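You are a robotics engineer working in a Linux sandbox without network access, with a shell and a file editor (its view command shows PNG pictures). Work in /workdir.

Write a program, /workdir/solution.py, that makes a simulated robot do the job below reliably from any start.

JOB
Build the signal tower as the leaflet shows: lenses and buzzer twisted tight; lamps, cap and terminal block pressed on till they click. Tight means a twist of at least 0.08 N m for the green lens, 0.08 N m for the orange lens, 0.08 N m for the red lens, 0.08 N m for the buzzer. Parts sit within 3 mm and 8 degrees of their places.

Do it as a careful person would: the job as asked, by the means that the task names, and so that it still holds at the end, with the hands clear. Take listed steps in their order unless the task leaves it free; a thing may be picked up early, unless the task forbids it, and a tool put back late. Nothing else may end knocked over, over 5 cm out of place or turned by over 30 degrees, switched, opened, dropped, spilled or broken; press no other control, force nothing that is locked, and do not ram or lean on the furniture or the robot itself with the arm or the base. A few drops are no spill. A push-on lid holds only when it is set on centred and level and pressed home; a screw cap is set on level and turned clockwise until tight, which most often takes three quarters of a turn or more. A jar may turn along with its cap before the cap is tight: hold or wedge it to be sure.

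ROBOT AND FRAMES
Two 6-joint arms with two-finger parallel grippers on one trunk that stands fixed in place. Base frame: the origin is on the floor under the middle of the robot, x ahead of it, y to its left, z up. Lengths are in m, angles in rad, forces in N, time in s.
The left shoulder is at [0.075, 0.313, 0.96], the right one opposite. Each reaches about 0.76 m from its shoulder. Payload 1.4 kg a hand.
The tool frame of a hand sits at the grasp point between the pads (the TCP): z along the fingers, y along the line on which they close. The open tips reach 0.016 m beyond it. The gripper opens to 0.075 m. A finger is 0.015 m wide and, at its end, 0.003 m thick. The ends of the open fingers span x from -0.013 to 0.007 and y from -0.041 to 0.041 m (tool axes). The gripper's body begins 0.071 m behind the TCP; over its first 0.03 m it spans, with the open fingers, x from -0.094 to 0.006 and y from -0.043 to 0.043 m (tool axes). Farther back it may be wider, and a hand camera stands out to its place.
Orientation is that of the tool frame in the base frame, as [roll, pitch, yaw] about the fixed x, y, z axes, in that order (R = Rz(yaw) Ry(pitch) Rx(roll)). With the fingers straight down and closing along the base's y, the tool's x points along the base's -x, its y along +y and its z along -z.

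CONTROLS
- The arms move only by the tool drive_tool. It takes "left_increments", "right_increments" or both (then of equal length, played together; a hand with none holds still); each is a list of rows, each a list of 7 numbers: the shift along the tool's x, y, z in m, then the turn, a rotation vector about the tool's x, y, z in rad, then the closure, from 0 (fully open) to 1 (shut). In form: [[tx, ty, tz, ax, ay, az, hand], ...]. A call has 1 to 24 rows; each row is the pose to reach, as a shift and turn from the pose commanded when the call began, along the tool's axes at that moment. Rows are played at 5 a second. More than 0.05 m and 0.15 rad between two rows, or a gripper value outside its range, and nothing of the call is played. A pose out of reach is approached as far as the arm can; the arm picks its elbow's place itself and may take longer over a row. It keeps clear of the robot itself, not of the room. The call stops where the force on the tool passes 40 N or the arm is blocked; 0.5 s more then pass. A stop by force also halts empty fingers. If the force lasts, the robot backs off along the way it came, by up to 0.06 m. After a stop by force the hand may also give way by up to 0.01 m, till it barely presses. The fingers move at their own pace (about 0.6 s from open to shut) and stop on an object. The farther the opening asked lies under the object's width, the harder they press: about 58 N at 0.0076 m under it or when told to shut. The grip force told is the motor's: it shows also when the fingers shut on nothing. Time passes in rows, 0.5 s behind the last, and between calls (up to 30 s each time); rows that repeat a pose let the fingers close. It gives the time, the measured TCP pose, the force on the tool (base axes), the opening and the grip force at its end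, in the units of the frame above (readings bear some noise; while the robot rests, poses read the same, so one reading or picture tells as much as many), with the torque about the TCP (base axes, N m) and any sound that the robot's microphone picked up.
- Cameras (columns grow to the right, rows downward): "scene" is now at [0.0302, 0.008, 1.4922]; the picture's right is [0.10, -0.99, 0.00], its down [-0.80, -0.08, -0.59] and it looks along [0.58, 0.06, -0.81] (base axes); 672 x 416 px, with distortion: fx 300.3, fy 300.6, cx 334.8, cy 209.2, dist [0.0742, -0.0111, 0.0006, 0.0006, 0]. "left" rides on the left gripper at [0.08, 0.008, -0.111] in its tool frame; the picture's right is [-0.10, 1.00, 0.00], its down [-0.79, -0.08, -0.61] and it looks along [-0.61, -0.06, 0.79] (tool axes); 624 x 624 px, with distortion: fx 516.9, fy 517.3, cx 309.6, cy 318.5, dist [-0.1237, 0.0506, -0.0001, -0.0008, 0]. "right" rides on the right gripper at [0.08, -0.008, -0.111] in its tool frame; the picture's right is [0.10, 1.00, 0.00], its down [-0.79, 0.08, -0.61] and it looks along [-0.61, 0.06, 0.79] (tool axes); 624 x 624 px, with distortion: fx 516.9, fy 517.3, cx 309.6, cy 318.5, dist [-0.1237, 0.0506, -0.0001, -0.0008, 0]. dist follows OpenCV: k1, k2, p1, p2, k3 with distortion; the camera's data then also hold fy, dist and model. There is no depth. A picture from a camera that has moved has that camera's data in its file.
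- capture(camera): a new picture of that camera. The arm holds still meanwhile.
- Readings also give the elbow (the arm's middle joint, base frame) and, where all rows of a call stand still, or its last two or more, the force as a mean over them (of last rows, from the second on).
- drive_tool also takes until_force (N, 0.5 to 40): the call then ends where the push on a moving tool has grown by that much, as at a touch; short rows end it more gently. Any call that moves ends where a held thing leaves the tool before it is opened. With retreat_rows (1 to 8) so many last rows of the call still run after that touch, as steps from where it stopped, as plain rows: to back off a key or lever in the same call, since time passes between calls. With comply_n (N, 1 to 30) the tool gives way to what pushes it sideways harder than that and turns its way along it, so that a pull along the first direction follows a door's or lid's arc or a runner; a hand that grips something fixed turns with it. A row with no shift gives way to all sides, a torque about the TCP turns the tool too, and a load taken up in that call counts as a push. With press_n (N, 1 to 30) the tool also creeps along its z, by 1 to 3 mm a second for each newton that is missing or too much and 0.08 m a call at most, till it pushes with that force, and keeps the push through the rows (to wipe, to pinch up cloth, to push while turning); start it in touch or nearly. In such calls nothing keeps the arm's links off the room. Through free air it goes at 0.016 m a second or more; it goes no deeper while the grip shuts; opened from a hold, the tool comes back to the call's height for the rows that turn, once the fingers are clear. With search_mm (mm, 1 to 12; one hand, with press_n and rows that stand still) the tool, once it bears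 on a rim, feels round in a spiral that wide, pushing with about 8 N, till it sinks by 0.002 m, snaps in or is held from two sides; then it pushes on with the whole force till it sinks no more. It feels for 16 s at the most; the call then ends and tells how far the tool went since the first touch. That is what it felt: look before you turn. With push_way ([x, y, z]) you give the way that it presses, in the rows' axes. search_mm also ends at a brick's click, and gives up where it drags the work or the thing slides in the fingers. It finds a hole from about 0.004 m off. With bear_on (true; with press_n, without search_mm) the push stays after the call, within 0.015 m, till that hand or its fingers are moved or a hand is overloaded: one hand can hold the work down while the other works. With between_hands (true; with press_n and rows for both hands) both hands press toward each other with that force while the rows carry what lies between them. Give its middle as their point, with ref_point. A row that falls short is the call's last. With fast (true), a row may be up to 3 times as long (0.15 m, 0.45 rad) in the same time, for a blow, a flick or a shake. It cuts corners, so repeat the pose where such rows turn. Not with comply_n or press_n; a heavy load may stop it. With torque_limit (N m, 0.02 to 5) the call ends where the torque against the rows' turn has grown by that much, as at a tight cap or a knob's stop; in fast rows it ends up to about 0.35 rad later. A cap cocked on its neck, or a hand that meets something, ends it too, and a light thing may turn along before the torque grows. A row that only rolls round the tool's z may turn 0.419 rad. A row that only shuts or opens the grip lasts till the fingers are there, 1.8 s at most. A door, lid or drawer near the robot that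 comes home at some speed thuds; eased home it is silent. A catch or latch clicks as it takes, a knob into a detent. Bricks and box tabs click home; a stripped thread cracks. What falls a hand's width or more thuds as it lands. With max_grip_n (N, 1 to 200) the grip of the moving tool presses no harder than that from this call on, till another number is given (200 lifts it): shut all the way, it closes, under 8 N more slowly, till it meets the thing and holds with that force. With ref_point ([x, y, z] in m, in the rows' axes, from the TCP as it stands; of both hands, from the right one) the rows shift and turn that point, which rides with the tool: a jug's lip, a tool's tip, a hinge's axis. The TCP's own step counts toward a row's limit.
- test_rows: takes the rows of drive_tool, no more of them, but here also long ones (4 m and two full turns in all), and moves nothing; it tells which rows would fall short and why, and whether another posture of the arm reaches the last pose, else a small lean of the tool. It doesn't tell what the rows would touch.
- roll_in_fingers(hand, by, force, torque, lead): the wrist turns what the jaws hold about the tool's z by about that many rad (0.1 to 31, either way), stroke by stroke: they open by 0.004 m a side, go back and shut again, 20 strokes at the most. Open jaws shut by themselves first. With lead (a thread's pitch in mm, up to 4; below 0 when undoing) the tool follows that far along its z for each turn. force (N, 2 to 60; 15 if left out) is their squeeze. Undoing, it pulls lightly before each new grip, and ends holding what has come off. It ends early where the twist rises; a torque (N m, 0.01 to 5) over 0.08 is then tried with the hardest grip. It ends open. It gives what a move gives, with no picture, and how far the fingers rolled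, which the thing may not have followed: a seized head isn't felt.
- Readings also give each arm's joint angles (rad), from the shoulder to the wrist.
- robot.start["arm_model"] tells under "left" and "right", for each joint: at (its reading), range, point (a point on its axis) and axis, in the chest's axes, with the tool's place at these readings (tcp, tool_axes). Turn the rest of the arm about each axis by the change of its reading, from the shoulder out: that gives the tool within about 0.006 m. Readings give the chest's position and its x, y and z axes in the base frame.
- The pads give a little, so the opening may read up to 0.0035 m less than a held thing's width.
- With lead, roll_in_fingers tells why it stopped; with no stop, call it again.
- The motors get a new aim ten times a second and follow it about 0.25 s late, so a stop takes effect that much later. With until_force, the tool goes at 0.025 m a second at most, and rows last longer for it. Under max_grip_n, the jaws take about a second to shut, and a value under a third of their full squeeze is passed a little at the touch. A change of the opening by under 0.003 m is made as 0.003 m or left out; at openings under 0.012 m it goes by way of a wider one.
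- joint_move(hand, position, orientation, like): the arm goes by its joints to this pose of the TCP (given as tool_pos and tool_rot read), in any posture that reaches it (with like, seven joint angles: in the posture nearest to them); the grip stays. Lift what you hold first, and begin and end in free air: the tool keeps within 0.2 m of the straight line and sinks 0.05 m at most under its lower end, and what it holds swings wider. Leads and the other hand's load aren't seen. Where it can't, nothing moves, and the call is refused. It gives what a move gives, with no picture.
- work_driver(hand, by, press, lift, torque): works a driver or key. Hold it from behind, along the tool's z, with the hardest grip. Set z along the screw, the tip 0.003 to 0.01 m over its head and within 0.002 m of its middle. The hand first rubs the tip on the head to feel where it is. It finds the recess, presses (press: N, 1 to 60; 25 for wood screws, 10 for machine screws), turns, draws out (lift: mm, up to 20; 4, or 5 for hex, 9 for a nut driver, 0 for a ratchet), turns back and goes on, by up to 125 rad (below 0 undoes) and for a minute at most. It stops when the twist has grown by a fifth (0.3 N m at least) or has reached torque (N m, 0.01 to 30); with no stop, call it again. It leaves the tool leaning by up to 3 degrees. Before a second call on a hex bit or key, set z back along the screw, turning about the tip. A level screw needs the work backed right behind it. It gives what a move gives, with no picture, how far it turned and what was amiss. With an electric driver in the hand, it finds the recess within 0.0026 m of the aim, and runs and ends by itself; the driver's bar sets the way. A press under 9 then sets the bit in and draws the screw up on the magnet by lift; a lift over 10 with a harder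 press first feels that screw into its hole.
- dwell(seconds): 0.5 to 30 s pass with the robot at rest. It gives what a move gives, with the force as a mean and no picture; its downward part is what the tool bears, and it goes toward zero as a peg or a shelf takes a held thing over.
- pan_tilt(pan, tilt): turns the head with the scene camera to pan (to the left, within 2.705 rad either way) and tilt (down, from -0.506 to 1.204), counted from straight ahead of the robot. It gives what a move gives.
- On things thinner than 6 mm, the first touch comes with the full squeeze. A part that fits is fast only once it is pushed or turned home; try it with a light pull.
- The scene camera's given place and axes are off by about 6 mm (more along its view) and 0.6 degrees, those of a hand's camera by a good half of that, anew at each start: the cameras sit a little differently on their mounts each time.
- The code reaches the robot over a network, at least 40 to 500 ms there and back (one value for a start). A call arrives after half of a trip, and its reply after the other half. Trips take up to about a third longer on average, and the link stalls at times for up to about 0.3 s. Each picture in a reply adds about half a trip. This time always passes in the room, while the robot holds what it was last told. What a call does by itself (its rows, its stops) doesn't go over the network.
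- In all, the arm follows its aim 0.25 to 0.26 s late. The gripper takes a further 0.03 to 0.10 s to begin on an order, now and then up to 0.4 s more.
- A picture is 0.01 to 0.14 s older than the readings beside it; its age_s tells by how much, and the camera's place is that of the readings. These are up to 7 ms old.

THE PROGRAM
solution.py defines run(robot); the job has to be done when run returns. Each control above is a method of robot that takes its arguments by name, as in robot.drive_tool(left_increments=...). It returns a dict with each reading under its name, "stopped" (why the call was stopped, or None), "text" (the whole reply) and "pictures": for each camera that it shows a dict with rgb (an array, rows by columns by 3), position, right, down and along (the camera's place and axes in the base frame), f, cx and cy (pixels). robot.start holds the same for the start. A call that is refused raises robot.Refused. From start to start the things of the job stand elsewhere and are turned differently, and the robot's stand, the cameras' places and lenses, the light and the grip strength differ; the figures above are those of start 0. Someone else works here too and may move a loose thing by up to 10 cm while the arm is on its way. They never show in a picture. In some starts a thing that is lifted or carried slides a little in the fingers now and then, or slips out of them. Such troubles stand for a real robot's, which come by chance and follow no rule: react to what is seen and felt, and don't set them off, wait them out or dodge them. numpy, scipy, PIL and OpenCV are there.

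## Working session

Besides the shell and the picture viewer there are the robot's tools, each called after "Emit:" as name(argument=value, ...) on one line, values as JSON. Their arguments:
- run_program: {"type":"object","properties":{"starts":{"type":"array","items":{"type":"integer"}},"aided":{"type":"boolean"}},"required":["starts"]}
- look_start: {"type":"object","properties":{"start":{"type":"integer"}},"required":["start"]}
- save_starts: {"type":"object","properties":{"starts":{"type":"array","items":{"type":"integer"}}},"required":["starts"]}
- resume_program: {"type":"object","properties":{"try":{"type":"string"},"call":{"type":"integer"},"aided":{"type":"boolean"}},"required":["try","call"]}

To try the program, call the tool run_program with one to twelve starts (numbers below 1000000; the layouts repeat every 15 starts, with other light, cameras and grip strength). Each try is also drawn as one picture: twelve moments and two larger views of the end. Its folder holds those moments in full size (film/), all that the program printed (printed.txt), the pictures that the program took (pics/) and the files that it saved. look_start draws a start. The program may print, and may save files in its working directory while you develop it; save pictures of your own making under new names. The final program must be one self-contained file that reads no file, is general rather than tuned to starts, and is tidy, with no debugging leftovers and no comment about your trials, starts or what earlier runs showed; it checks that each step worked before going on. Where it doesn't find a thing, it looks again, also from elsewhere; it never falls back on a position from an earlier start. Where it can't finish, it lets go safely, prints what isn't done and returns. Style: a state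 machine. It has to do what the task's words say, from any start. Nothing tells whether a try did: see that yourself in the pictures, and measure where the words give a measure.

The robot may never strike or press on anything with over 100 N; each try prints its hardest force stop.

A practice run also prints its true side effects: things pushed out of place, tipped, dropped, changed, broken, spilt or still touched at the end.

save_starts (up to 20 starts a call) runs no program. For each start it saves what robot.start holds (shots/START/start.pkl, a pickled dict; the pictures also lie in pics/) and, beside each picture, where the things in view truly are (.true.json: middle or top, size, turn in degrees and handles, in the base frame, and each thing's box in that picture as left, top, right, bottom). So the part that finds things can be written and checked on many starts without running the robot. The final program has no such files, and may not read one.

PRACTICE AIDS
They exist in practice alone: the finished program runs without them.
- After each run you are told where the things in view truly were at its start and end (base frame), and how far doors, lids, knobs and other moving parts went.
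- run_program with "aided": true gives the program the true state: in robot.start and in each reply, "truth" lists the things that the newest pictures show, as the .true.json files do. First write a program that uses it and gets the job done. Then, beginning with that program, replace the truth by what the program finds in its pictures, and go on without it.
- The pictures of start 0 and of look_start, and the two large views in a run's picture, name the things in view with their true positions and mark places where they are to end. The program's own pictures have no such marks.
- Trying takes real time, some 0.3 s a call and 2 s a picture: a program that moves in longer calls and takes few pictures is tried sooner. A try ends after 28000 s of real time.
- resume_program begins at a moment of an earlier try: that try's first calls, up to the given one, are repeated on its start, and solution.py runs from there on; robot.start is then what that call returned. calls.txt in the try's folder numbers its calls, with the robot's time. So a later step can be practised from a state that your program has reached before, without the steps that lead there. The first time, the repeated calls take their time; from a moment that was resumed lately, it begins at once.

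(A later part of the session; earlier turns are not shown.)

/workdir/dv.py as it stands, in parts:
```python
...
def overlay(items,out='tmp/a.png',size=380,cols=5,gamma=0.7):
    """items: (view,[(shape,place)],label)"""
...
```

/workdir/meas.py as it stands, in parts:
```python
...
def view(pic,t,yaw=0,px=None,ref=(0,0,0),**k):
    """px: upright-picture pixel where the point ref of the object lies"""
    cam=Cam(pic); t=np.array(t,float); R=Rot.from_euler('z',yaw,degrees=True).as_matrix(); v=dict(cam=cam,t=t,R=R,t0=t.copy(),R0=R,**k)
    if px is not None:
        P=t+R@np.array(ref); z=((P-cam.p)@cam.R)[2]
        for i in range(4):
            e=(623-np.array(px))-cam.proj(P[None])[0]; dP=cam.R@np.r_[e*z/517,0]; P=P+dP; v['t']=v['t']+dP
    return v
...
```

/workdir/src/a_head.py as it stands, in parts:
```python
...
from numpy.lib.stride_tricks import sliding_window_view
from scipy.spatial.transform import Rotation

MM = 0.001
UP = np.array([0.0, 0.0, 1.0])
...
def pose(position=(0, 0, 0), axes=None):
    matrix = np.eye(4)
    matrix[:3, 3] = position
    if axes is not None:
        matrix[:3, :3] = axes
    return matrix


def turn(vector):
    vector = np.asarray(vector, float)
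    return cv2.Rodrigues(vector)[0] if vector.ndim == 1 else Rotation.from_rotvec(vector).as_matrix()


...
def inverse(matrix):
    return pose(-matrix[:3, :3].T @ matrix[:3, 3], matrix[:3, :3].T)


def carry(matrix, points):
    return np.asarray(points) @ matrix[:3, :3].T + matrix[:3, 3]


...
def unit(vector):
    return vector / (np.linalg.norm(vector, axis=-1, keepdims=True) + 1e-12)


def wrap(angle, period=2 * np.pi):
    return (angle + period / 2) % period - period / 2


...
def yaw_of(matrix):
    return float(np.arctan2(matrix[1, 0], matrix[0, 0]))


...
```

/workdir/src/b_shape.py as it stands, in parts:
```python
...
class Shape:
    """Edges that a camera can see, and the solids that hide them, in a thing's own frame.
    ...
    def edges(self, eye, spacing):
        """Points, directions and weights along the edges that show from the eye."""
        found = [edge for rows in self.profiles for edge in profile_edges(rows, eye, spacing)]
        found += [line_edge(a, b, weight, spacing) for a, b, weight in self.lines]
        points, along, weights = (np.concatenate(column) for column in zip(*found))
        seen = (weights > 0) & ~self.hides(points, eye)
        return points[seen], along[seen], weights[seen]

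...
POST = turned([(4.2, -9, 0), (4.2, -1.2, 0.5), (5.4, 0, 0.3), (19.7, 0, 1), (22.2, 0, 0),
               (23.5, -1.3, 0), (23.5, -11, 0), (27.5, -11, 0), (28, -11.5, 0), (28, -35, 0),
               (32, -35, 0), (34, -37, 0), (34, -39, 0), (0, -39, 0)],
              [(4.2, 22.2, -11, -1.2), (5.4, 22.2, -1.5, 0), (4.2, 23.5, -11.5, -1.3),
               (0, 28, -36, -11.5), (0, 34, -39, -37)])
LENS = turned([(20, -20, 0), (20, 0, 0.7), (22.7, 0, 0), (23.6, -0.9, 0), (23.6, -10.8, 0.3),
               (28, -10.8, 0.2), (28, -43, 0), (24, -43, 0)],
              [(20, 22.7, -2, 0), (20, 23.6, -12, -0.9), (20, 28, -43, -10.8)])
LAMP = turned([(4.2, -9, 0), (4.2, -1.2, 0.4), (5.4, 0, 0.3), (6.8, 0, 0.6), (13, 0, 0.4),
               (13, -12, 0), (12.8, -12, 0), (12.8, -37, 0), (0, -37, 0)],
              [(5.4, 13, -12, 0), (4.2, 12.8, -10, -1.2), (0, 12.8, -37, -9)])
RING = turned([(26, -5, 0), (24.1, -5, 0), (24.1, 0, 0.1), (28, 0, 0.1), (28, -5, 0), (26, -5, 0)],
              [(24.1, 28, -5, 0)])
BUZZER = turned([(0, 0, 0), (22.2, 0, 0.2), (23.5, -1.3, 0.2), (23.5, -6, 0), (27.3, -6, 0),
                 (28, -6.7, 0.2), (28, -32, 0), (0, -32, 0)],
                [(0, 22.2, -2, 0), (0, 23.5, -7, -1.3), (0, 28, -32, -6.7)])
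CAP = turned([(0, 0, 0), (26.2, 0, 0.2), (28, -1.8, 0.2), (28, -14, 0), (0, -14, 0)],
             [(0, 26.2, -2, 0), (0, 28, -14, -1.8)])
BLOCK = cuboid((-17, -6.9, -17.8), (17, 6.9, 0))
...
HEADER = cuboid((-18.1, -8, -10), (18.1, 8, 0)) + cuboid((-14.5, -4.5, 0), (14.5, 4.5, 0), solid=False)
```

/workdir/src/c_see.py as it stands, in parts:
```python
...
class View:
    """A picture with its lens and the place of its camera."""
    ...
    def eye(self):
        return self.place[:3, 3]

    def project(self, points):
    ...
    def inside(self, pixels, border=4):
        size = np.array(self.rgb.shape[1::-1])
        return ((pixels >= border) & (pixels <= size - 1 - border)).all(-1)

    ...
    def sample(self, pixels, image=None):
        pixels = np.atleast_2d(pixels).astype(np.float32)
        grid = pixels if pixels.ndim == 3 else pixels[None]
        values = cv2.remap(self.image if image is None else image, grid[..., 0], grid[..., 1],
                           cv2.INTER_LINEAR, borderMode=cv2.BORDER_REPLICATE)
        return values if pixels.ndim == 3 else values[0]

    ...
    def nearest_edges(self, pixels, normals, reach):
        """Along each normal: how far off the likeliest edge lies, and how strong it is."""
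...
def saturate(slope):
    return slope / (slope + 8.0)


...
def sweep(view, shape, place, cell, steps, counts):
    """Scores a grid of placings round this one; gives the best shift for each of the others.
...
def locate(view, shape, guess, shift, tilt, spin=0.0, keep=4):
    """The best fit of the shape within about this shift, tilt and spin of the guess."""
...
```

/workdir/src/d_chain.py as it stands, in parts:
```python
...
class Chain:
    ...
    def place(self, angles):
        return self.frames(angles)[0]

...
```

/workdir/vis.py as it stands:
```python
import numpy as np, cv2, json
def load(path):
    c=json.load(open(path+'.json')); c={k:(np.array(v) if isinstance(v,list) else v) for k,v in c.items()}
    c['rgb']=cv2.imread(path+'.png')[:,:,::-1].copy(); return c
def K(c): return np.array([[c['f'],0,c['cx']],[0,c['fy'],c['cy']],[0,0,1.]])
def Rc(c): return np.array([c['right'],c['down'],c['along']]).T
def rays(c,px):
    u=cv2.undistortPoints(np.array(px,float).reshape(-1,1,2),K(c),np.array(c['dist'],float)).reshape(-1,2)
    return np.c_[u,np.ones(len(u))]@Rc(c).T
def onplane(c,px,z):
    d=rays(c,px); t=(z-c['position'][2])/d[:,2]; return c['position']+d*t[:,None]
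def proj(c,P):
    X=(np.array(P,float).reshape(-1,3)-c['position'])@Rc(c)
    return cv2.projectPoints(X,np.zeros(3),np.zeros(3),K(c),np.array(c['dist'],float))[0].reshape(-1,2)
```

```bash
cd /workdir && cat > t10.py <<'E'
from dv import *
from scipy.optimize import least_squares
groups,NOM=pickle.load(open('tmp/fing.pkl','rb'))
e=pickle.load(open('runs/005_start0/log.pkl','rb'))['log'][1]; v=View(e['pic'],NOM['left']); w=e['read']['left_grip_width']
def px(x,y): return np.array([623-x/1.4,623-((y-588)/1.4+40)])
def tri(a,b,fix,val):
    def f(p):
        r=[[1e6*(p[fix]-val)]]
        if a: r.append(v.project([p[0],w/2+p[1],p[2]])-px(*a))
        if b: r.append(v.project([p[0],-w/2-p[1],p[2]])-px(*b))
        return np.concatenate(r)
    return least_squares(f,[0,0,0.0]).x
T1=tri((264,1068),(641,1038),1,0); T2=tri((255,1071),(651,1035),0,T1[0]); F1=tri((266,1027),(626,1000),1,0); K1=tri((182,985),(700,955),0,T1[0])
F2=tri((228,715),None,1,0.001); K2=tri((60,895),None,0,T1[0])
V=np.array([K2,K1,T2,T1,F1,F2]); print(V*1e3)
def fingers(V,w):
    L=[]
    for s in(1,-1):
        P=(V+[0,w/2,0])*[1,s,1]; L+=[(P[i],P[i+1],1) for i in(0,1,2,3,4)]
    return Shape(lines=L)
views=[[View(e['pic'],NOM[h]) for e in E] for h,E,M in groups]; W=[[e['read'][h+'_grip_width'] for e in E] for h,E,M in groups]
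off=np.zeros((len(groups),6))
for i,vs in enumerate(views):
    f=locate(vs[0],fingers(V,W[i][0]),np.eye(4),0.01,0.0,0.0); off[i,:3]=f.place[:3,3]
print((off[:,:3]*1e3).T)
V0=V.copy()
def pts(V,w,n=(16,10,2,6,24)):
    P=[];D=[]
    for s in(1,-1):
        Q=(V+[0,w/2,0])*[1,s,1]
        for i in range(5):
            t=np.linspace(0,1,n[i]+2)[1:-1,None]; P.append(Q[i]+t*(Q[i+1]-Q[i])); D.append(np.tile(unit(Q[i+1]-Q[i]),(n[i],1)))
    return np.vstack(P),np.vstack(D)
for reach in(6,5,4,3,2,2,1.5):
    obs=[]
    for i,vs in enumerate(views):
        for v,w in zip(vs,W[i]):
            P,D=pts(V,w); T=pose(off[i,:3],turn(off[i,3:])); p=v.project(carry(T,P)); n=unit(v.project(carry(T,P+1e-4*D))-p)[:,::-1]*[1,-1]
            o,s=v.nearest_edges(p,n,reach); obs.append((i,v,w,p+o[:,None]*n,n,np.sqrt(saturate(s))*v.inside(p)))
    def res(x):
        V=x[:18].reshape(6,3)*1e-3; off=x[18:].reshape(-1,6)*1e-3; r=[]
        for i,v,w,q,n,wt in obs: r.append(((v.project(carry(pose(off[i,:3],turn(off[i,3:])),pts(V,w)[0]))-q)*n).sum(1)*wt)
        return np.concatenate(r+[(V-V0).ravel()/0.01,(off/[.01,.01,.01,.012,.012,.012]).ravel(),off.mean(0)/[.001,.001,.001,.002,.002,.002]])
    r=least_squares(res,np.r_[V.ravel(),off.ravel()]*1e3,loss='cauchy',f_scale=0.25*reach,max_nfev=6); V=r.x[:18].reshape(6,3)*1e-3; off=r.x[18:].reshape(-1,6)*1e-3
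    print(reach,np.median(np.abs(r.fun)))
print(V*1e3); print(off.T*1e3); print(off.std(0)*1e3)
overlay([(views[i][j],[(fingers(V,W[i][j]),pose(off[i,:3],turn(off[i,3:])))],'') for i,j in((0,0),(3,1),(4,1),(7,0),(10,0),(13,1))],size=520,cols=3)
E
time python3 t10.py
```

```text
[[  9.73  16.01 -39.64]
 [  9.73   5.73 -15.69]
 [  9.73   1.37  11.35]
 [  9.73  -0.    11.71]
 [ -0.41  -0.    12.95]
 [-51.07   1.   -26.68]]
[[  1.78  -0.29  -3.5   -0.88   0.93  -3.11  -1.21  -0.14  -1.59   4.39   2.92  -5.17   1.06  -4.   -12.64   2.68]
 [ -1.17  -2.53  -4.29  -1.48   0.05  -4.61   1.22  -1.34   2.54   0.42   1.12  -0.64  -1.45   1.56  -0.58   2.36]
 [  0.15  -1.05  -1.94   3.74  -0.64   4.57   6.06   2.61   3.76   1.64   4.88   7.23   1.69  -2.05   4.93   2.9 ]]
6 0.4733510018840789
5 0.2759111830410621
4 0.21748603122432128
3 0.19885446619132552
2 0.1504566779044323
2 0.1492711838348641
1.5 0.14073162452925667
[[  6.79  18.72 -39.05]
 [  6.69   7.42 -11.73]
 [  6.5    2.62  16.19]
 [  5.08   0.21  16.87]
 [ -7.54  -0.4   13.1 ]
 [-48.5    1.96 -33.45]]
[[  2.7    0.55  -3.01   0.18   1.87  -2.02   0.22   1.14  -0.78   5.85   4.4   -3.95   2.    -3.02 -11.57   3.64]
 [ -1.41  -1.87  -4.9   -1.09  -0.21  -4.59   1.17  -1.19   2.04   0.36   1.19  -0.72  -1.09   1.91  -0.54   2.85]
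 [ -1.66  -2.9   -3.05   1.63  -2.57   1.4    2.77  -0.83   2.21  -1.42   2.1    4.31  -0.18  -4.31   1.7    1.33]
 [  6.58   2.77   6.04   3.34  -0.43   6.08   1.71  10.13   0.81   2.19   3.13  -1.57  -6.31   0.76   1.06  -2.49]
 [ -1.57  -5.86   1.12  -0.14   3.22  -1.23  -1.1    2.63  -1.85   2.15   7.37  -0.11  -3.34  -0.64  -3.01   2.93]
 [  3.85  13.01  -1.21   6.67   0.6   -2.9   -0.76   0.56  -6.73  -4.04   4.96  -6.48   8.67   2.64   4.57   2.71]]
[4.   2.09 2.41 3.84 3.06 5.22]
real	1m12.579s
user	1m7.284s
sys	0m5.432s
```

View /workdir/tmp/a.png

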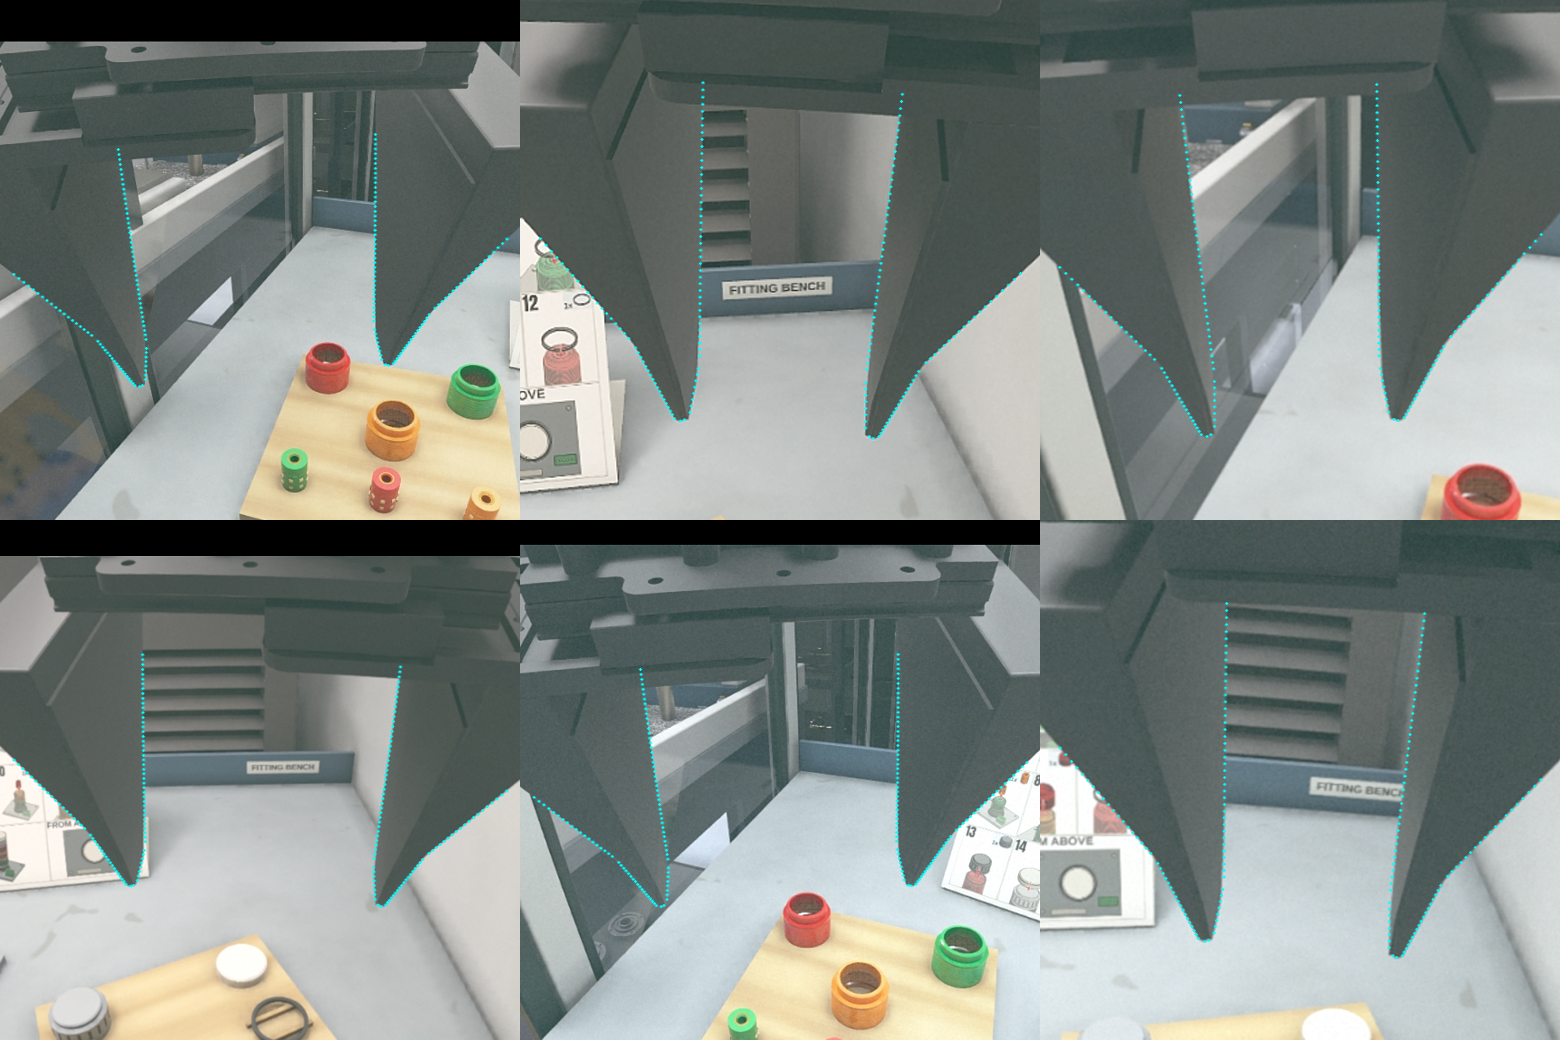

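```bash
cd /workdir && cat > t11.py <<'E'
from dv import *
def scenes():
    for d in sorted(glob.glob('runs/008_*'))+sorted(glob.glob('runs/006_*')):
        D=pickle.load(open(d+'/log.pkl','rb')); e=[e for e in D['log'] if e['cam']=='scene'][0]
        yield d,e['pic'],e['truth']
if __name__=='__main__':
    ims=[]
    for d,pic,T in scenes():
        v=View(pic); X,Y=np.meshgrid(np.arange(0.76,0.24,-0.002),np.arange(0.7,-0.54,-0.002),indexing='ij')
        o=v.sample(v.project(np.dstack([X,Y,X*0+0.775])),v.rgb.astype('f4'))
        mid=o[40:220,80:-60].reshape(-1,3); sat=np.ptp(mid,axis=1)/mid.max(1); white=np.median(mid[sat<np.percentile(sat,45)],0)
        print(d[-7:],white,np.median(mid[sat>np.percentile(sat,75)],0)/white)
        ims.append(np.clip(o/white*170,0,255).astype('u1')[:,:,::-1])
    cv2.imwrite('tmp/a.png',np.vstack([np.hstack([ims[i] for i in r]) for r in((0,1,3),(5,6,7),(8,9,10))]))
E
python3 t11.py
```

```text
start15 [200.24 210.9  219.15] [1.11 0.92 0.65]
start16 [234.4  223.92 213.52] [1.07 0.9  0.64]
start17 [199.77 204.14 202.52] [1.1  0.93 0.65]
start18 [193.   204.22 208.42] [1.11 0.91 0.64]
start19 [191.38 204.04 207.7 ] [1.1  0.9  0.64]
start20 [167.64 170.48 167.64] [1.22 1.02 0.71]
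start21 [208.7  209.16 203.69] [1.14 0.95 0.66]
start22 [224.56 237.34 242.13] [1.07 0.9  0.63]
start13 [198.59 205.94 209.22] [1.09 0.92 0.65]
_start2 [202.81 211.88 214.07] [1.15 0.95 0.67]
_start5 [181.88 183.51 181.94] [1.21 1.   0.71]
```

View /workdir/tmp/a.png

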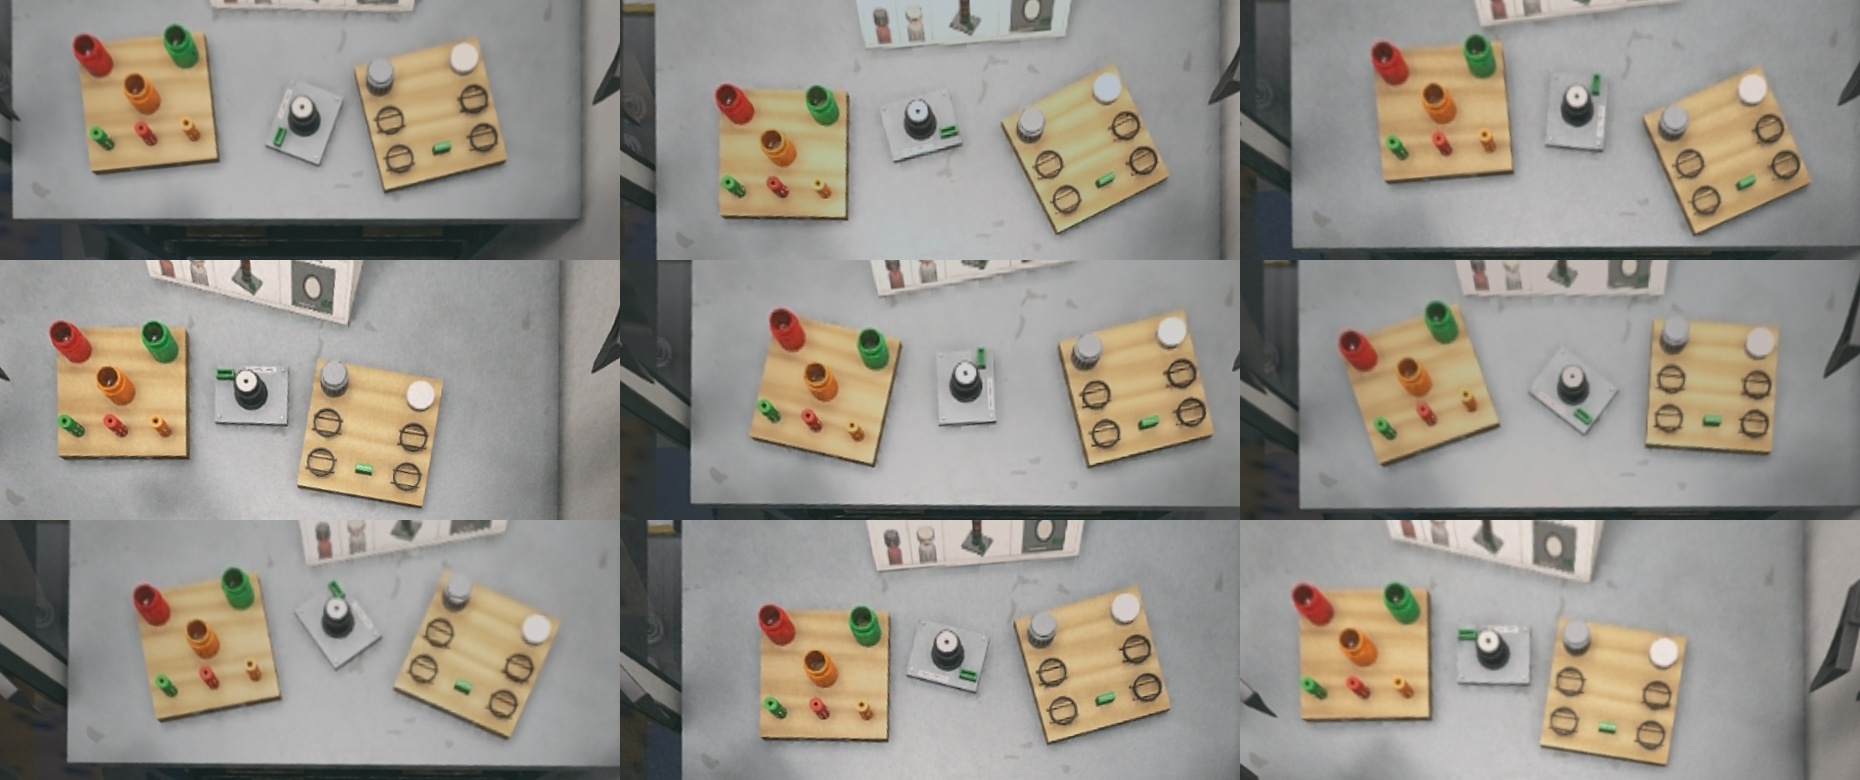

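```bash
cd /workdir && cat >> src/b_shape.py <<'E'

FINGER_OUTLINE = MM * np.array([(6.8, 18.7, -39.0), (6.7, 7.4, -11.7), (6.5, 2.6, 16.2), (5.1, 0.2, 16.9),
                                (-7.5, -0.4, 13.1), (-41.0, 1.5, -24.9)])
FINGER_SOLID = MM * np.array([(6.8, 18.7, -39.0), (6.5, 2.6, 16.2), (5.1, 0.2, 16.9), (-7.5, 0.0, 13.1),
                              (-7.5, 2.6, 13.1), (-65.0, 2.9, -52.0), (-65.0, 24.0, -52.0),
                              (6.8, 2.9, -52.0), (6.8, 24.0, -52.0)])


def fingers(opening):
    """Both fingers in the tool's frame, outlined as the hand's camera sees them."""
    shape = Shape()
    for side in (1, -1):
        outline, solid = ((rows + [0, opening / 2, 0]) * [1, side, 1] for rows in (FINGER_OUTLINE, FINGER_SOLID))
        faces = ConvexHull(solid).equations
        shape += Shape(lines=[(a, b, 1) for a, b in zip(outline, outline[1:])],
                       blocks=[(faces[:, :3], -faces[:, 3])])
    return shape
E
sed -i 's/^from scipy.spatial.transform import Rotation/from scipy.spatial import ConvexHull\nfrom scipy.spatial.transform import Rotation/' src/a_head.py
cat > src/c_survey.py <<'E'

# ---------------------------------------------------------------- the parts, and the survey from the head

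@dataclass(frozen=True, eq=False)
class Kind:
    name: str
    shape: Shape
    top: float         # height of its top where it waits
    spots: tuple       # circles inside it, as (tint, radius, depth) in millimetres
    width: float       # across the fingers
    round: bool = True


FOOT = Kind("foot", POST, 0.791, (("pale", 10, 0), ("dark", 24, 30)), 0.056)
SOCKET = Kind("header", HEADER, 0.762, (("green", 5, 2), ("green", 7, 8)), 0.036, False)
TERMINAL = Kind("terminal block", BLOCK, 0.778, (("green", 5, 2), ("green", 6, 14)), 0.034, False)
JOINT = Kind("joint ring", RING, 0.772, (("line", 26, 2),), 0.056)
SOUNDER = Kind("buzzer", BUZZER, 0.792, (("grey", 14, 0), ("grey", 24, 28)), 0.056)
LID = Kind("cap", CAP, 0.774, (("pale", 10, 0), ("pale", 22, 2)), 0.056)
COLOURS = ("green", "orange", "red")
LAMPS = {c: Kind(c + " lamp", LAMP, 0.797, ((c, 9, 2), (c, 9, 32)), 0.026) for c in COLOURS}
LENSES = {c: Kind(c + " lens", LENS, 0.803, ((c, 20, 2), (c, 24, 38)), 0.056) for c in COLOURS}
HEADER_AT = np.array([50.4, -35.0, -29.0]) * MM      # in the foot's frame


def ramp(values, none, full):
    return np.clip((values - none) / (full - none), 0, 1)


def tints(colours):
    """How well white-balanced colours agree with each tint, from 0 to 1."""
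    r, g, b = np.moveaxis(colours + 0.02, -1, 0)
    light = (r + g + b) / 3
    plain = ramp(np.abs(r - b) / light + np.abs(g - b) / light, 0.55, 0.25)
    yellowness = (g - b) / np.maximum(r - b, 0.02)
    return {"green": ramp((g - np.maximum(r, b)) / g, 0.04, 0.22),
            "red": ramp((r - g) / r, 0.2, 0.4) * ramp(yellowness, 0.32, 0.2),
            "orange": ramp((r - b) / r, 0.45, 0.62) * ramp(yellowness, 0.2, 0.32) * ramp(r - g, 0.1, 0.2),
            "dark": plain * ramp(light, 0.6, 0.35),
            "grey": plain * ramp(light, 0.2, 0.35) * (0.4 + 0.6 * ramp(light, 1.0, 0.8)),
            "pale": plain * ramp(light, 0.7, 1.15)}


class Survey:
    """Finds the parts in a picture from the head, by their colours and then their outlines."""
    ZOOM = 3
    GRID = np.stack(np.meshgrid(np.arange(0.24, 0.77, 0.005), np.arange(-0.56, 0.72, 0.005), [0.0],
                                indexing="ij"), -1)[:, :, 0]

    def __init__(self, picture):
        rgb = cv2.resize(np.asarray(picture["rgb"]), None, fx=self.ZOOM, fy=self.ZOOM, interpolation=cv2.INTER_CUBIC)
        self.view = View({**picture, "rgb": rgb})
        self.view.focal *= self.ZOOM
        self.view.centre = (self.view.centre + 0.5) * self.ZOOM - 0.5
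        table = self.view.sample(self.view.project(self.GRID[15:-15, 40:-40] + UP * 0.75)).reshape(-1, 3)
        strength = np.ptp(table, axis=1) / (table.max(1) + 1)
        colours = self.view.image / np.median(table[strength <= np.median(strength)], axis=0)
        self.tints = tints(colours)
        light = colours[..., 0]
        around = cv2.morphologyEx(light, cv2.MORPH_CLOSE, np.ones((6 * self.ZOOM + 1,) * 2, np.uint8))
        self.tints["line"] = ramp(light / (around + 0.02), 0.9, 0.5)

    def tint_map(self, kind):
        total = 0
        for tint, radius, depth in kind.spots:
            layer = self.view.sample(self.view.project(self.GRID + UP * (kind.top - depth * MM)),
                                     self.tints[tint].astype(np.float32))
            circle = ramp(np.abs(np.hypot(*np.mgrid[-7:8, -7:8]) - radius / 5), 1.0, 0.0)
            total = total + cv2.filter2D(layer, -1, circle / circle.sum()) / len(kind.spots)
        return total

    def spot(self, kind, allowed):
        """Likely places of the kind among the allowed grid points, as (merit, pose), best first."""
        likeness = self.tint_map(kind) * allowed
        peaks = (likeness >= cv2.dilate(likeness, np.ones((7, 7), np.uint8))) & (likeness > 0.2)
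        found = []
        for point, value in sorted(zip(self.GRID[peaks], likeness[peaks]), key=lambda item: -item[1])[:25]:
            spins = 0 if kind.round else 12
            scores = sweep(self.view, kind.shape, pose(point + UP * kind.top), 4,
                           np.full(5, np.pi / 24), [3, 0, 0, 0, spins])
            if scores:
                score, place = max(scores, key=lambda item: item[0])
                ray = place[:3, 3] - self.view.eye
                place[:3, 3] = self.view.eye + ray * (kind.top - self.view.eye[2]) / ray[2]
                found.append((score * value, place))
        return sorted(found, key=lambda item: -item[0])

    def distance_to(self, point):
        return np.linalg.norm(self.GRID[..., :2] - point[:2], axis=-1)
E
cat > t12.py <<'E'
from dv import *
from t11 import scenes
K={'tower foot':FOOT,'terminal block':TERMINAL,'joint ring':JOINT,'buzzer':SOUNDER,'tower cap':LID,**{k.name:k for k in[*LAMPS.values(),*LENSES.values()]}}
order=['tower foot']+[c+' lens' for c in COLOURS]+[c+' lamp' for c in COLOURS]+['terminal block','tower cap','buzzer','joint ring']
R={n:[] for n in order+['hdr']}
for d,pic,T in scenes():
    t0=time.time(); S=Survey(pic); allowed=np.ones(S.GRID.shape[:2],bool)
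    for n in order:
        F=S.spot(K[n],allowed); tr=[t for t in T if t['name']==n]; good=[];bad=[0]
        for m,p in F:
            e=min((p[:2,3]-t['centre'][:2] for t in tr),key=np.linalg.norm)
            if np.linalg.norm(e)<0.03: good.append((m,e,p))
            else: bad.append(m)
        g=good[:len(tr)]
        if not g: R[n].append('MISS'); continue
        if n=='tower foot':
            e0=g[0][1]; dd=S.distance_to(g[0][2][:3,3]); H=S.spot(SOCKET,(dd>0.045)&(dd<0.08))[0]; rel=H[1][:3,3]-g[0][2][:3,3]
            R['hdr'].append('%.2f %3d'%(H[0],np.degrees(wrap(np.arctan2(rel[1],rel[0])-np.arctan2(HEADER_AT[1],HEADER_AT[0])-np.radians(tr[0]['yaw'])))))
        x='%2d/%2d %2d'%(g[-1][0]*100,max(bad)*100,max(np.linalg.norm(a[1]-e0*(n!='tower foot')) for a in g)*1e3)
        if n=='terminal block': x+=' y%d'%np.degrees(wrap(yaw_of(g[0][2])-np.radians(tr[0]['yaw']),np.pi))
        R[n].append(x)
        for a in g: allowed&=S.distance_to(a[2][:3,3])>(0.085 if n=='tower foot' else 0.04)
print(time.time()-t0)
for n in R: print(n[-11:].ljust(11),' | '.join(R[n]))
E
python3 t12.py
```

```text
1.1828579902648926
tower foot  42/11  9 | 36/11 14 | 43/10  6 | 34/10 12 | 37/12  5 | 40/12 11 | 35/12 12 | 30/ 8 11 | 31/11  4 | 41/11  2 | 30/12  9
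green lens  47/ 4  4 | 51/ 4  4 | 47/ 4  4 | 49/ 4  3 | 51/ 4  8 | 53/ 4  2 | 51/ 5  1 | 45/ 4  8 | 50/ 4  3 | 56/ 3  2 | 51/ 4  3
orange lens 48/ 4  0 | 42/ 2  7 | 40/ 0  5 | 42/ 5  3 | 44/ 4 10 | 50/ 3  2 | 42/ 3  5 | 45/ 4  4 | 40/ 4  3 | 46/ 2  1 | 44/ 5  7
red lens    46/ 3  1 | 44/ 3  5 | 51/ 2  8 | 41/ 3  9 | 43/ 3  9 | 49/ 3  0 | 43/ 4  2 | 41/ 3  7 | 46/ 3  3 | 51/ 3  1 | 46/ 4  6
green lamp  27/10  3 | 29/ 8  7 | 28/ 9  7 | 24/ 9  6 | 28/ 8 12 | 31/ 8  1 | 21/ 8  4 | 18/ 9  5 | 25/ 8  4 | 27/ 7  1 | 23/ 7  5
orange lamp 17/ 6  0 | 11/ 6  6 | 12/ 7  5 | 14/ 7  3 | 18/ 7  9 | 22/ 6  4 | 11/ 7  1 | 12/ 8 26 | 10/ 9  0 | 15/ 6  0 | 17/ 7  4
red lamp    22/ 6  1 | 21/ 7  6 | 17/ 6  8 | 20/ 8  5 | 21/ 7  6 | 26/ 7  1 | 21/ 8  2 | 15/ 6  5 | 21/ 7  2 | 22/ 7  0 | 19/ 9  7
minal block 18/22 15 y1 | 14/19  8 y-4 | 20/22 16 y-76 | 16/23  9 y88 | 14/20 19 y77 | 15/22 10 y-81 | 24/25 19 y68 | 21/23 18 y-48 |  8/24  6 y-21 | 21/22 13 y89 | 16/19 12 y-88
tower cap   58/19  0 | 49/21  5 | 50/27  4 | 53/23  6 | 61/27  9 | MISS | 59/20  9 | 42/22  7 | 53/19  6 | 54/27  3 | MISS
buzzer      MISS | MISS | MISS | MISS | MISS | MISS | MISS | MISS | MISS | MISS | MISS
joint ring  39/16  2 | 45/16  7 | 37/14  4 | 42/12  4 | 36/13  9 | 38/14  4 | 44/16  5 | 31/13  6 | 34/12  2 | 43/14  3 | 29/12  5
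hdr         0.17   2 | 0.31  -6 | 0.22 -11 | 0.25   0 | 0.15   0 | 0.26   4 | 0.26  -1 | 0.13   0 | 0.15 -11 | 0.22  -3 | 0.29   2
```

```bash
cd /workdir && python3 - <<'E'
s=open('src/c_survey.py').read()
a=s.index('    def tint_map(self, kind):'); b=s.index('    def distance_to')
s=s[:a]+'''    def share(self, tint, radius, height):
        """For each grid point: how much of a level circle round it shows the tint."""
        layer = self.view.sample(self.view.project(self.GRID + UP * height), self.tints[tint].astype(np.float32))
        circle = ramp(np.abs(np.hypot(*np.mgrid[-11:12, -11:12]) - radius / self.STEP), 1.0, 0.0)
        return cv2.filter2D(layer, -1, circle / circle.sum())

    def spot(self, kind, allowed):
        """Likely places of the kind among the allowed grid points, as (merit, pose), best first."""
        likeness = allowed * np.mean([self.share(tint, radius * MM, kind.top - depth * MM)
                                      for tint, radius, depth in kind.spots], axis=0)
        if kind not in (FOOT, SOCKET):
            likeness *= 0.4 + 0.6 * ramp(self.share("wood", 0.045, BOARD_TOP), 0.05, 0.3)
        left, found = likeness.copy(), []
        while left.max() > 0.12 and len(found) < 60:
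            point = self.GRID.reshape(-1, 3)[left.argmax()]
            left[self.distance_to(point) < 0.02] = 0
            score, place = max(sweep(self.view, kind.shape, pose(point + UP * kind.top), 4,
                                     np.full(5, np.pi / 12), [4, 0, 0, 0, 0 if kind.round else 6]),
                               key=lambda item: item[0], default=(0.0, pose(point)))
            ray = place[:3, 3] - self.view.eye
            place[:3, 3] = self.view.eye + ray * (kind.top - self.view.eye[2]) / ray[2]
            found.append((score * likeness.flat[self.distance_to(place[:3, 3]).argmin()], place))
        chosen = []
        for merit, place in sorted(found, key=lambda item: -item[0]):
            if merit > 0.03 and all(np.linalg.norm((place - other)[:2, 3]) > 0.035 for _, other in chosen):
                chosen.append((merit, place))
        return chosen

'''+s[b:]
s=s.replace('''    GRID = np.stack(np.meshgrid(np.arange(0.24, 0.77, 0.005), np.arange(-0.56, 0.72, 0.005), [0.0],''','''    STEP = 0.005
    GRID = np.stack(np.meshgrid(np.arange(0.24, 0.77, STEP), np.arange(-0.56, 0.72, STEP), [0.0],''')
s=s.replace('''            "dark": plain''','''            "wood": ramp((r - b) / r, 0.2, 0.3) * ramp(yellowness, 0.3, 0.45) * ramp(light, 0.5, 0.7),
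            "dark": plain''')
s=s.replace('''HEADER_AT =''','''BOARD_TOP = 0.76
HEADER_AT =''')
open('src/c_survey.py','w').write(s)
E
python3 t12.py
```

```text
Traceback (most recent call last):
  File "/workdir/t12.py", line 17, in <module>
    e0=g[0][1]; dd=S.distance_to(g[0][2][:3,3]); H=S.spot(SOCKET,(dd>0.045)&(dd<0.08))[0]; rel=H[1][:3,3]-g[0][2][:3,3]
                                                   ~~~~~~~~~~~~~~~~~~~~~~~~~~~~~~~~~~~^^^
IndexError: list index out of range
```

```bash
cd /workdir && python3 - <<'E'
s=open('src/c_survey.py').read()
a=s.index('            score, place = max(sweep'); b=s.index('            found.append((score * likeness')
s=s[:a]+'''            score, place = 0.4, pose(point + UP * kind.top)
            if kind.width > 0.05:
                score, place = max(sweep(self.view, kind.shape, place, 4, np.zeros(5), [4, 0, 0, 0, 0]),
                                   key=lambda item: item[0], default=(0.0, place))
                ray = place[:3, 3] - self.view.eye
                place[:3, 3] = self.view.eye + ray * (kind.top - self.view.eye[2]) / ray[2]
'''+s[b:]
open('src/c_survey.py','w').write(s)
E
sed -i "/if n=='terminal block'/d" t12.py; python3 t12.py
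```

```text
3.144958972930908
tower foot  43/11 11 | 36/ 9 14 | 43/11  5 | 34/11 12 | 38/11  4 | 42/11  8 | 35/ 9 13 | 30/ 6 10 | 31/11  4 | 41/12  2 | 32/11  5
green lens  51/12  2 | 54/12  4 | 49/ 5  6 | 49/16  3 | 54/11  5 | 54/ 3  3 | 55/11  0 | 46/11  5 | 51/12  3 | 57/ 4  1 | 53/ 8  1
orange lens 49/11  4 | 45/ 3  5 | 40/ 4  5 | 44/ 3  5 | 45/ 8  6 | 54/ 5  2 | 42/ 6  2 | 45/12  3 | 41/ 6  4 | 48/ 3  0 | 47/10  1
red lens    48/ 0  2 | 46/15  6 | 51/ 4  7 | 45/ 3  7 | 47/12  9 | 51/10  4 | 44/ 8  3 | 42/13  4 | 46/10  4 | 52/10  0 | 46/16  2
green lamp  32/21  2 | 33/21  7 | 34/22  6 | 34/22  7 | 36/22  4 | 35/23  9 | 34/21  1 | 30/21  3 | 32/20  4 | 35/22  5 | 33/22  6
orange lamp 27/20  8 | 22/18 11 | 20/19 10 | 29/22  3 | 34/20  3 | 34/21  1 | 24/18  5 | 24/21  4 | 22/19  3 | 25/17  4 | 32/21  5
red lamp    30/20  3 | 30/20  6 | 25/20  7 | 31/20  5 | 29/20  2 | 34/21  7 | 30/19  1 | 26/19  1 | 29/19  6 | 29/18  5 | 29/19  4
minal block 36/38  6 | 36/31  7 | 37/35  9 | 37/38  3 | 37/35 10 | 37/37  2 | 37/36  6 | 34/39 10 | 34/35  0 | 38/35  7 | 32/38  4
tower cap   59/20  2 | 52/21  4 | 49/19  7 | 57/20  4 | 62/13 10 | 63/23  2 | 58/14  5 | 44/16  6 | 54/13  6 | 58/16  3 | 62/20  6
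buzzer      16/ 5  3 | 13/ 7  2 | 15/ 7  0 | MISS |  8/ 6  5 | 13/ 7  1 | 11/ 7  2 | 12/10  4 |  9/ 7  3 | 11/ 6  0 |  9/10  1
joint ring  31/ 6  6 | 43/ 6  6 | 27/ 6  4 | 37/ 9  4 | 26/ 5 13 | 37/ 7  4 | 37/ 7  4 | 30/ 5  7 | 35/ 4  4 | 31/ 7  3 | 22/ 7  6
hdr         0.39   2 | 0.39   5 | 0.39   2 | 0.37   4 | 0.38   2 | 0.39  -2 | 0.36   4 | 0.38   0 | 0.38   3 | 0.39   3 | 0.39  -1
```

```bash
cd /workdir && python3 - <<'E'
s=open('src/c_survey.py').read()
s=s.replace('''allowed * np.mean([self.share(tint, radius * MM, kind.top - depth * MM)
                                      for tint, radius, depth in kind.spots], axis=0)''','''allowed * np.prod([self.share(tint, radius * MM, kind.top - depth * MM)
                                      for tint, radius, depth in kind.spots], axis=0).clip(0) ** (1 / len(kind.spots))''')
s=s.replace('''(("grey", 14, 0), ("grey", 24, 28))''','''(("plain", 18, 0), ("grey", 20, 30))''')
s=s.replace('''"grey": plain * ramp(light, 0.2, 0.35) * (0.4 + 0.6 * ramp(light, 1.0, 0.8)),''','''"plain": plain * ramp(light, 0.4, 0.6),
            "grey": plain * ramp(light, 0.15, 0.3) * ramp(light, 0.9, 0.65),''')
s=s.replace('''    def distance_to''','''    def rule_out(self, shape, place):
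        """Wipes a thing that is accounted for from the picture."""
        points = shape.edges(carry(inverse(place), self.view.eye), 3 * MM)[0]
        hull = cv2.convexHull(self.view.project(carry(place, points)).astype(np.int32))
        for values in self.tints.values():
            cv2.fillPoly(values, [hull], 0)
            cv2.polylines(values, [hull], True, 0, 3 * self.ZOOM)

    def distance_to''')
s=s.replace("self.tints = tints(colours)","self.tints = {name: values.astype(np.float32) for name, values in tints(colours).items()}")
s=s.replace("self.tints[tint].astype(np.float32)","self.tints[tint]")
open('src/c_survey.py','w').write(s)
t=open('t12.py').read()
t=t.replace("        for a in g: allowed&=S.distance_to(a[2][:3,3])>(0.085 if n=='tower foot' else 0.04)","        for a in g: S.rule_out(K[n].shape,a[2]); allowed&=S.distance_to(a[2][:3,3])>(0.085 if n=='tower foot' else 0.03)")
open('t12.py','w').write(t)
E
python3 t12.py
```

```text
2.9076218605041504
tower foot  42/ 4 10 | 38/ 6 11 | 41/ 7  5 | 36/ 5 13 | 37/ 6  4 | 41/ 6  8 | 34/ 5 13 | 29/ 5 12 | 33/ 5  3 | 40/ 6  4 | 34/ 5  4
green lens  51/ 6  2 | 51/ 9  1 | 49/ 9  3 | 49/ 5  0 | 53/ 3  5 | 54/ 8  3 | 55/ 4  0 | 46/ 3  5 | 51/ 5  3 | 57/ 3  1 | 52/ 3  1
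orange lens 49/ 9  4 | 45/ 3  2 | 40/ 4  5 | 45/ 3  3 | 45/ 3  6 | 54/ 6  2 | 42/ 0  2 | 45/ 4  3 | 39/ 0  2 | 48/ 3  1 | 47/ 9  1
red lens    48/ 0  1 | 45/ 3  4 | 51/ 3  7 | 43/ 3  7 | 47/10  9 | 51/ 5  4 | 44/ 4  1 | 43/ 8  3 | 46/ 3  5 | 52/ 8  1 | 46/ 3  2
green lamp  32/20  2 | 32/21  4 | 34/21  6 | 34/22  5 | 36/21  4 | 35/22  9 | 34/21  1 | 30/18  5 | 31/18  7 | 35/21  4 | 33/20  7
orange lamp 27/ 5  7 | 22/ 7  9 | 20/ 9 10 | 29/ 6  4 | 34/ 6  3 | 33/ 0  1 | 23/ 6  5 | 23/ 8  9 | 21/ 7  8 | 25/ 8  4 | 32/ 8  4
red lamp    29/ 0  4 | 30/ 0  3 | 24/ 0  7 | 31/ 0  4 | 29/ 0  2 | 34/ 0  7 | 29/ 0  4 | 25/ 0  3 | 29/ 0  5 | 29/ 0  5 | 29/ 0  5
minal block 36/ 5  4 | 36/ 7  8 | 37/ 6  9 | 37/ 4  4 | 37/ 6 10 | 37/ 9  2 | 37/ 5  6 | 33/ 7  9 | 34/ 5  1 | 38/ 6  6 | 32/ 5  5
tower cap   59/19  4 | 52/21  6 | 49/18  7 | 57/20  3 | 62/13 10 | 63/22  2 | 58/14  5 | 44/16  5 | 54/14  5 | 58/16  2 | 62/20  7
buzzer      25/ 7  1 | 19/ 9  4 | 22/12  1 | 20/10  2 | 12/ 8  7 | 18/11  1 | 16/ 8  1 | 18/ 9  6 | 14/ 9  3 | 18/12  1 | 11/11  2
joint ring  31/ 6  6 | 45/ 5  6 | 37/ 5  5 | 37/ 9  4 | 29/ 5 12 | 37/ 7  4 | 43/ 7  4 | 30/ 4  6 | 35/ 4  3 | 31/ 7  4 | 22/ 6  6
hdr         0.39   1 | 0.39   3 | 0.39   2 | 0.37   2 | 0.38   2 | 0.39  -2 | 0.36   4 | 0.38   2 | 0.38   2 | 0.39   5 | 0.39  -1
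```

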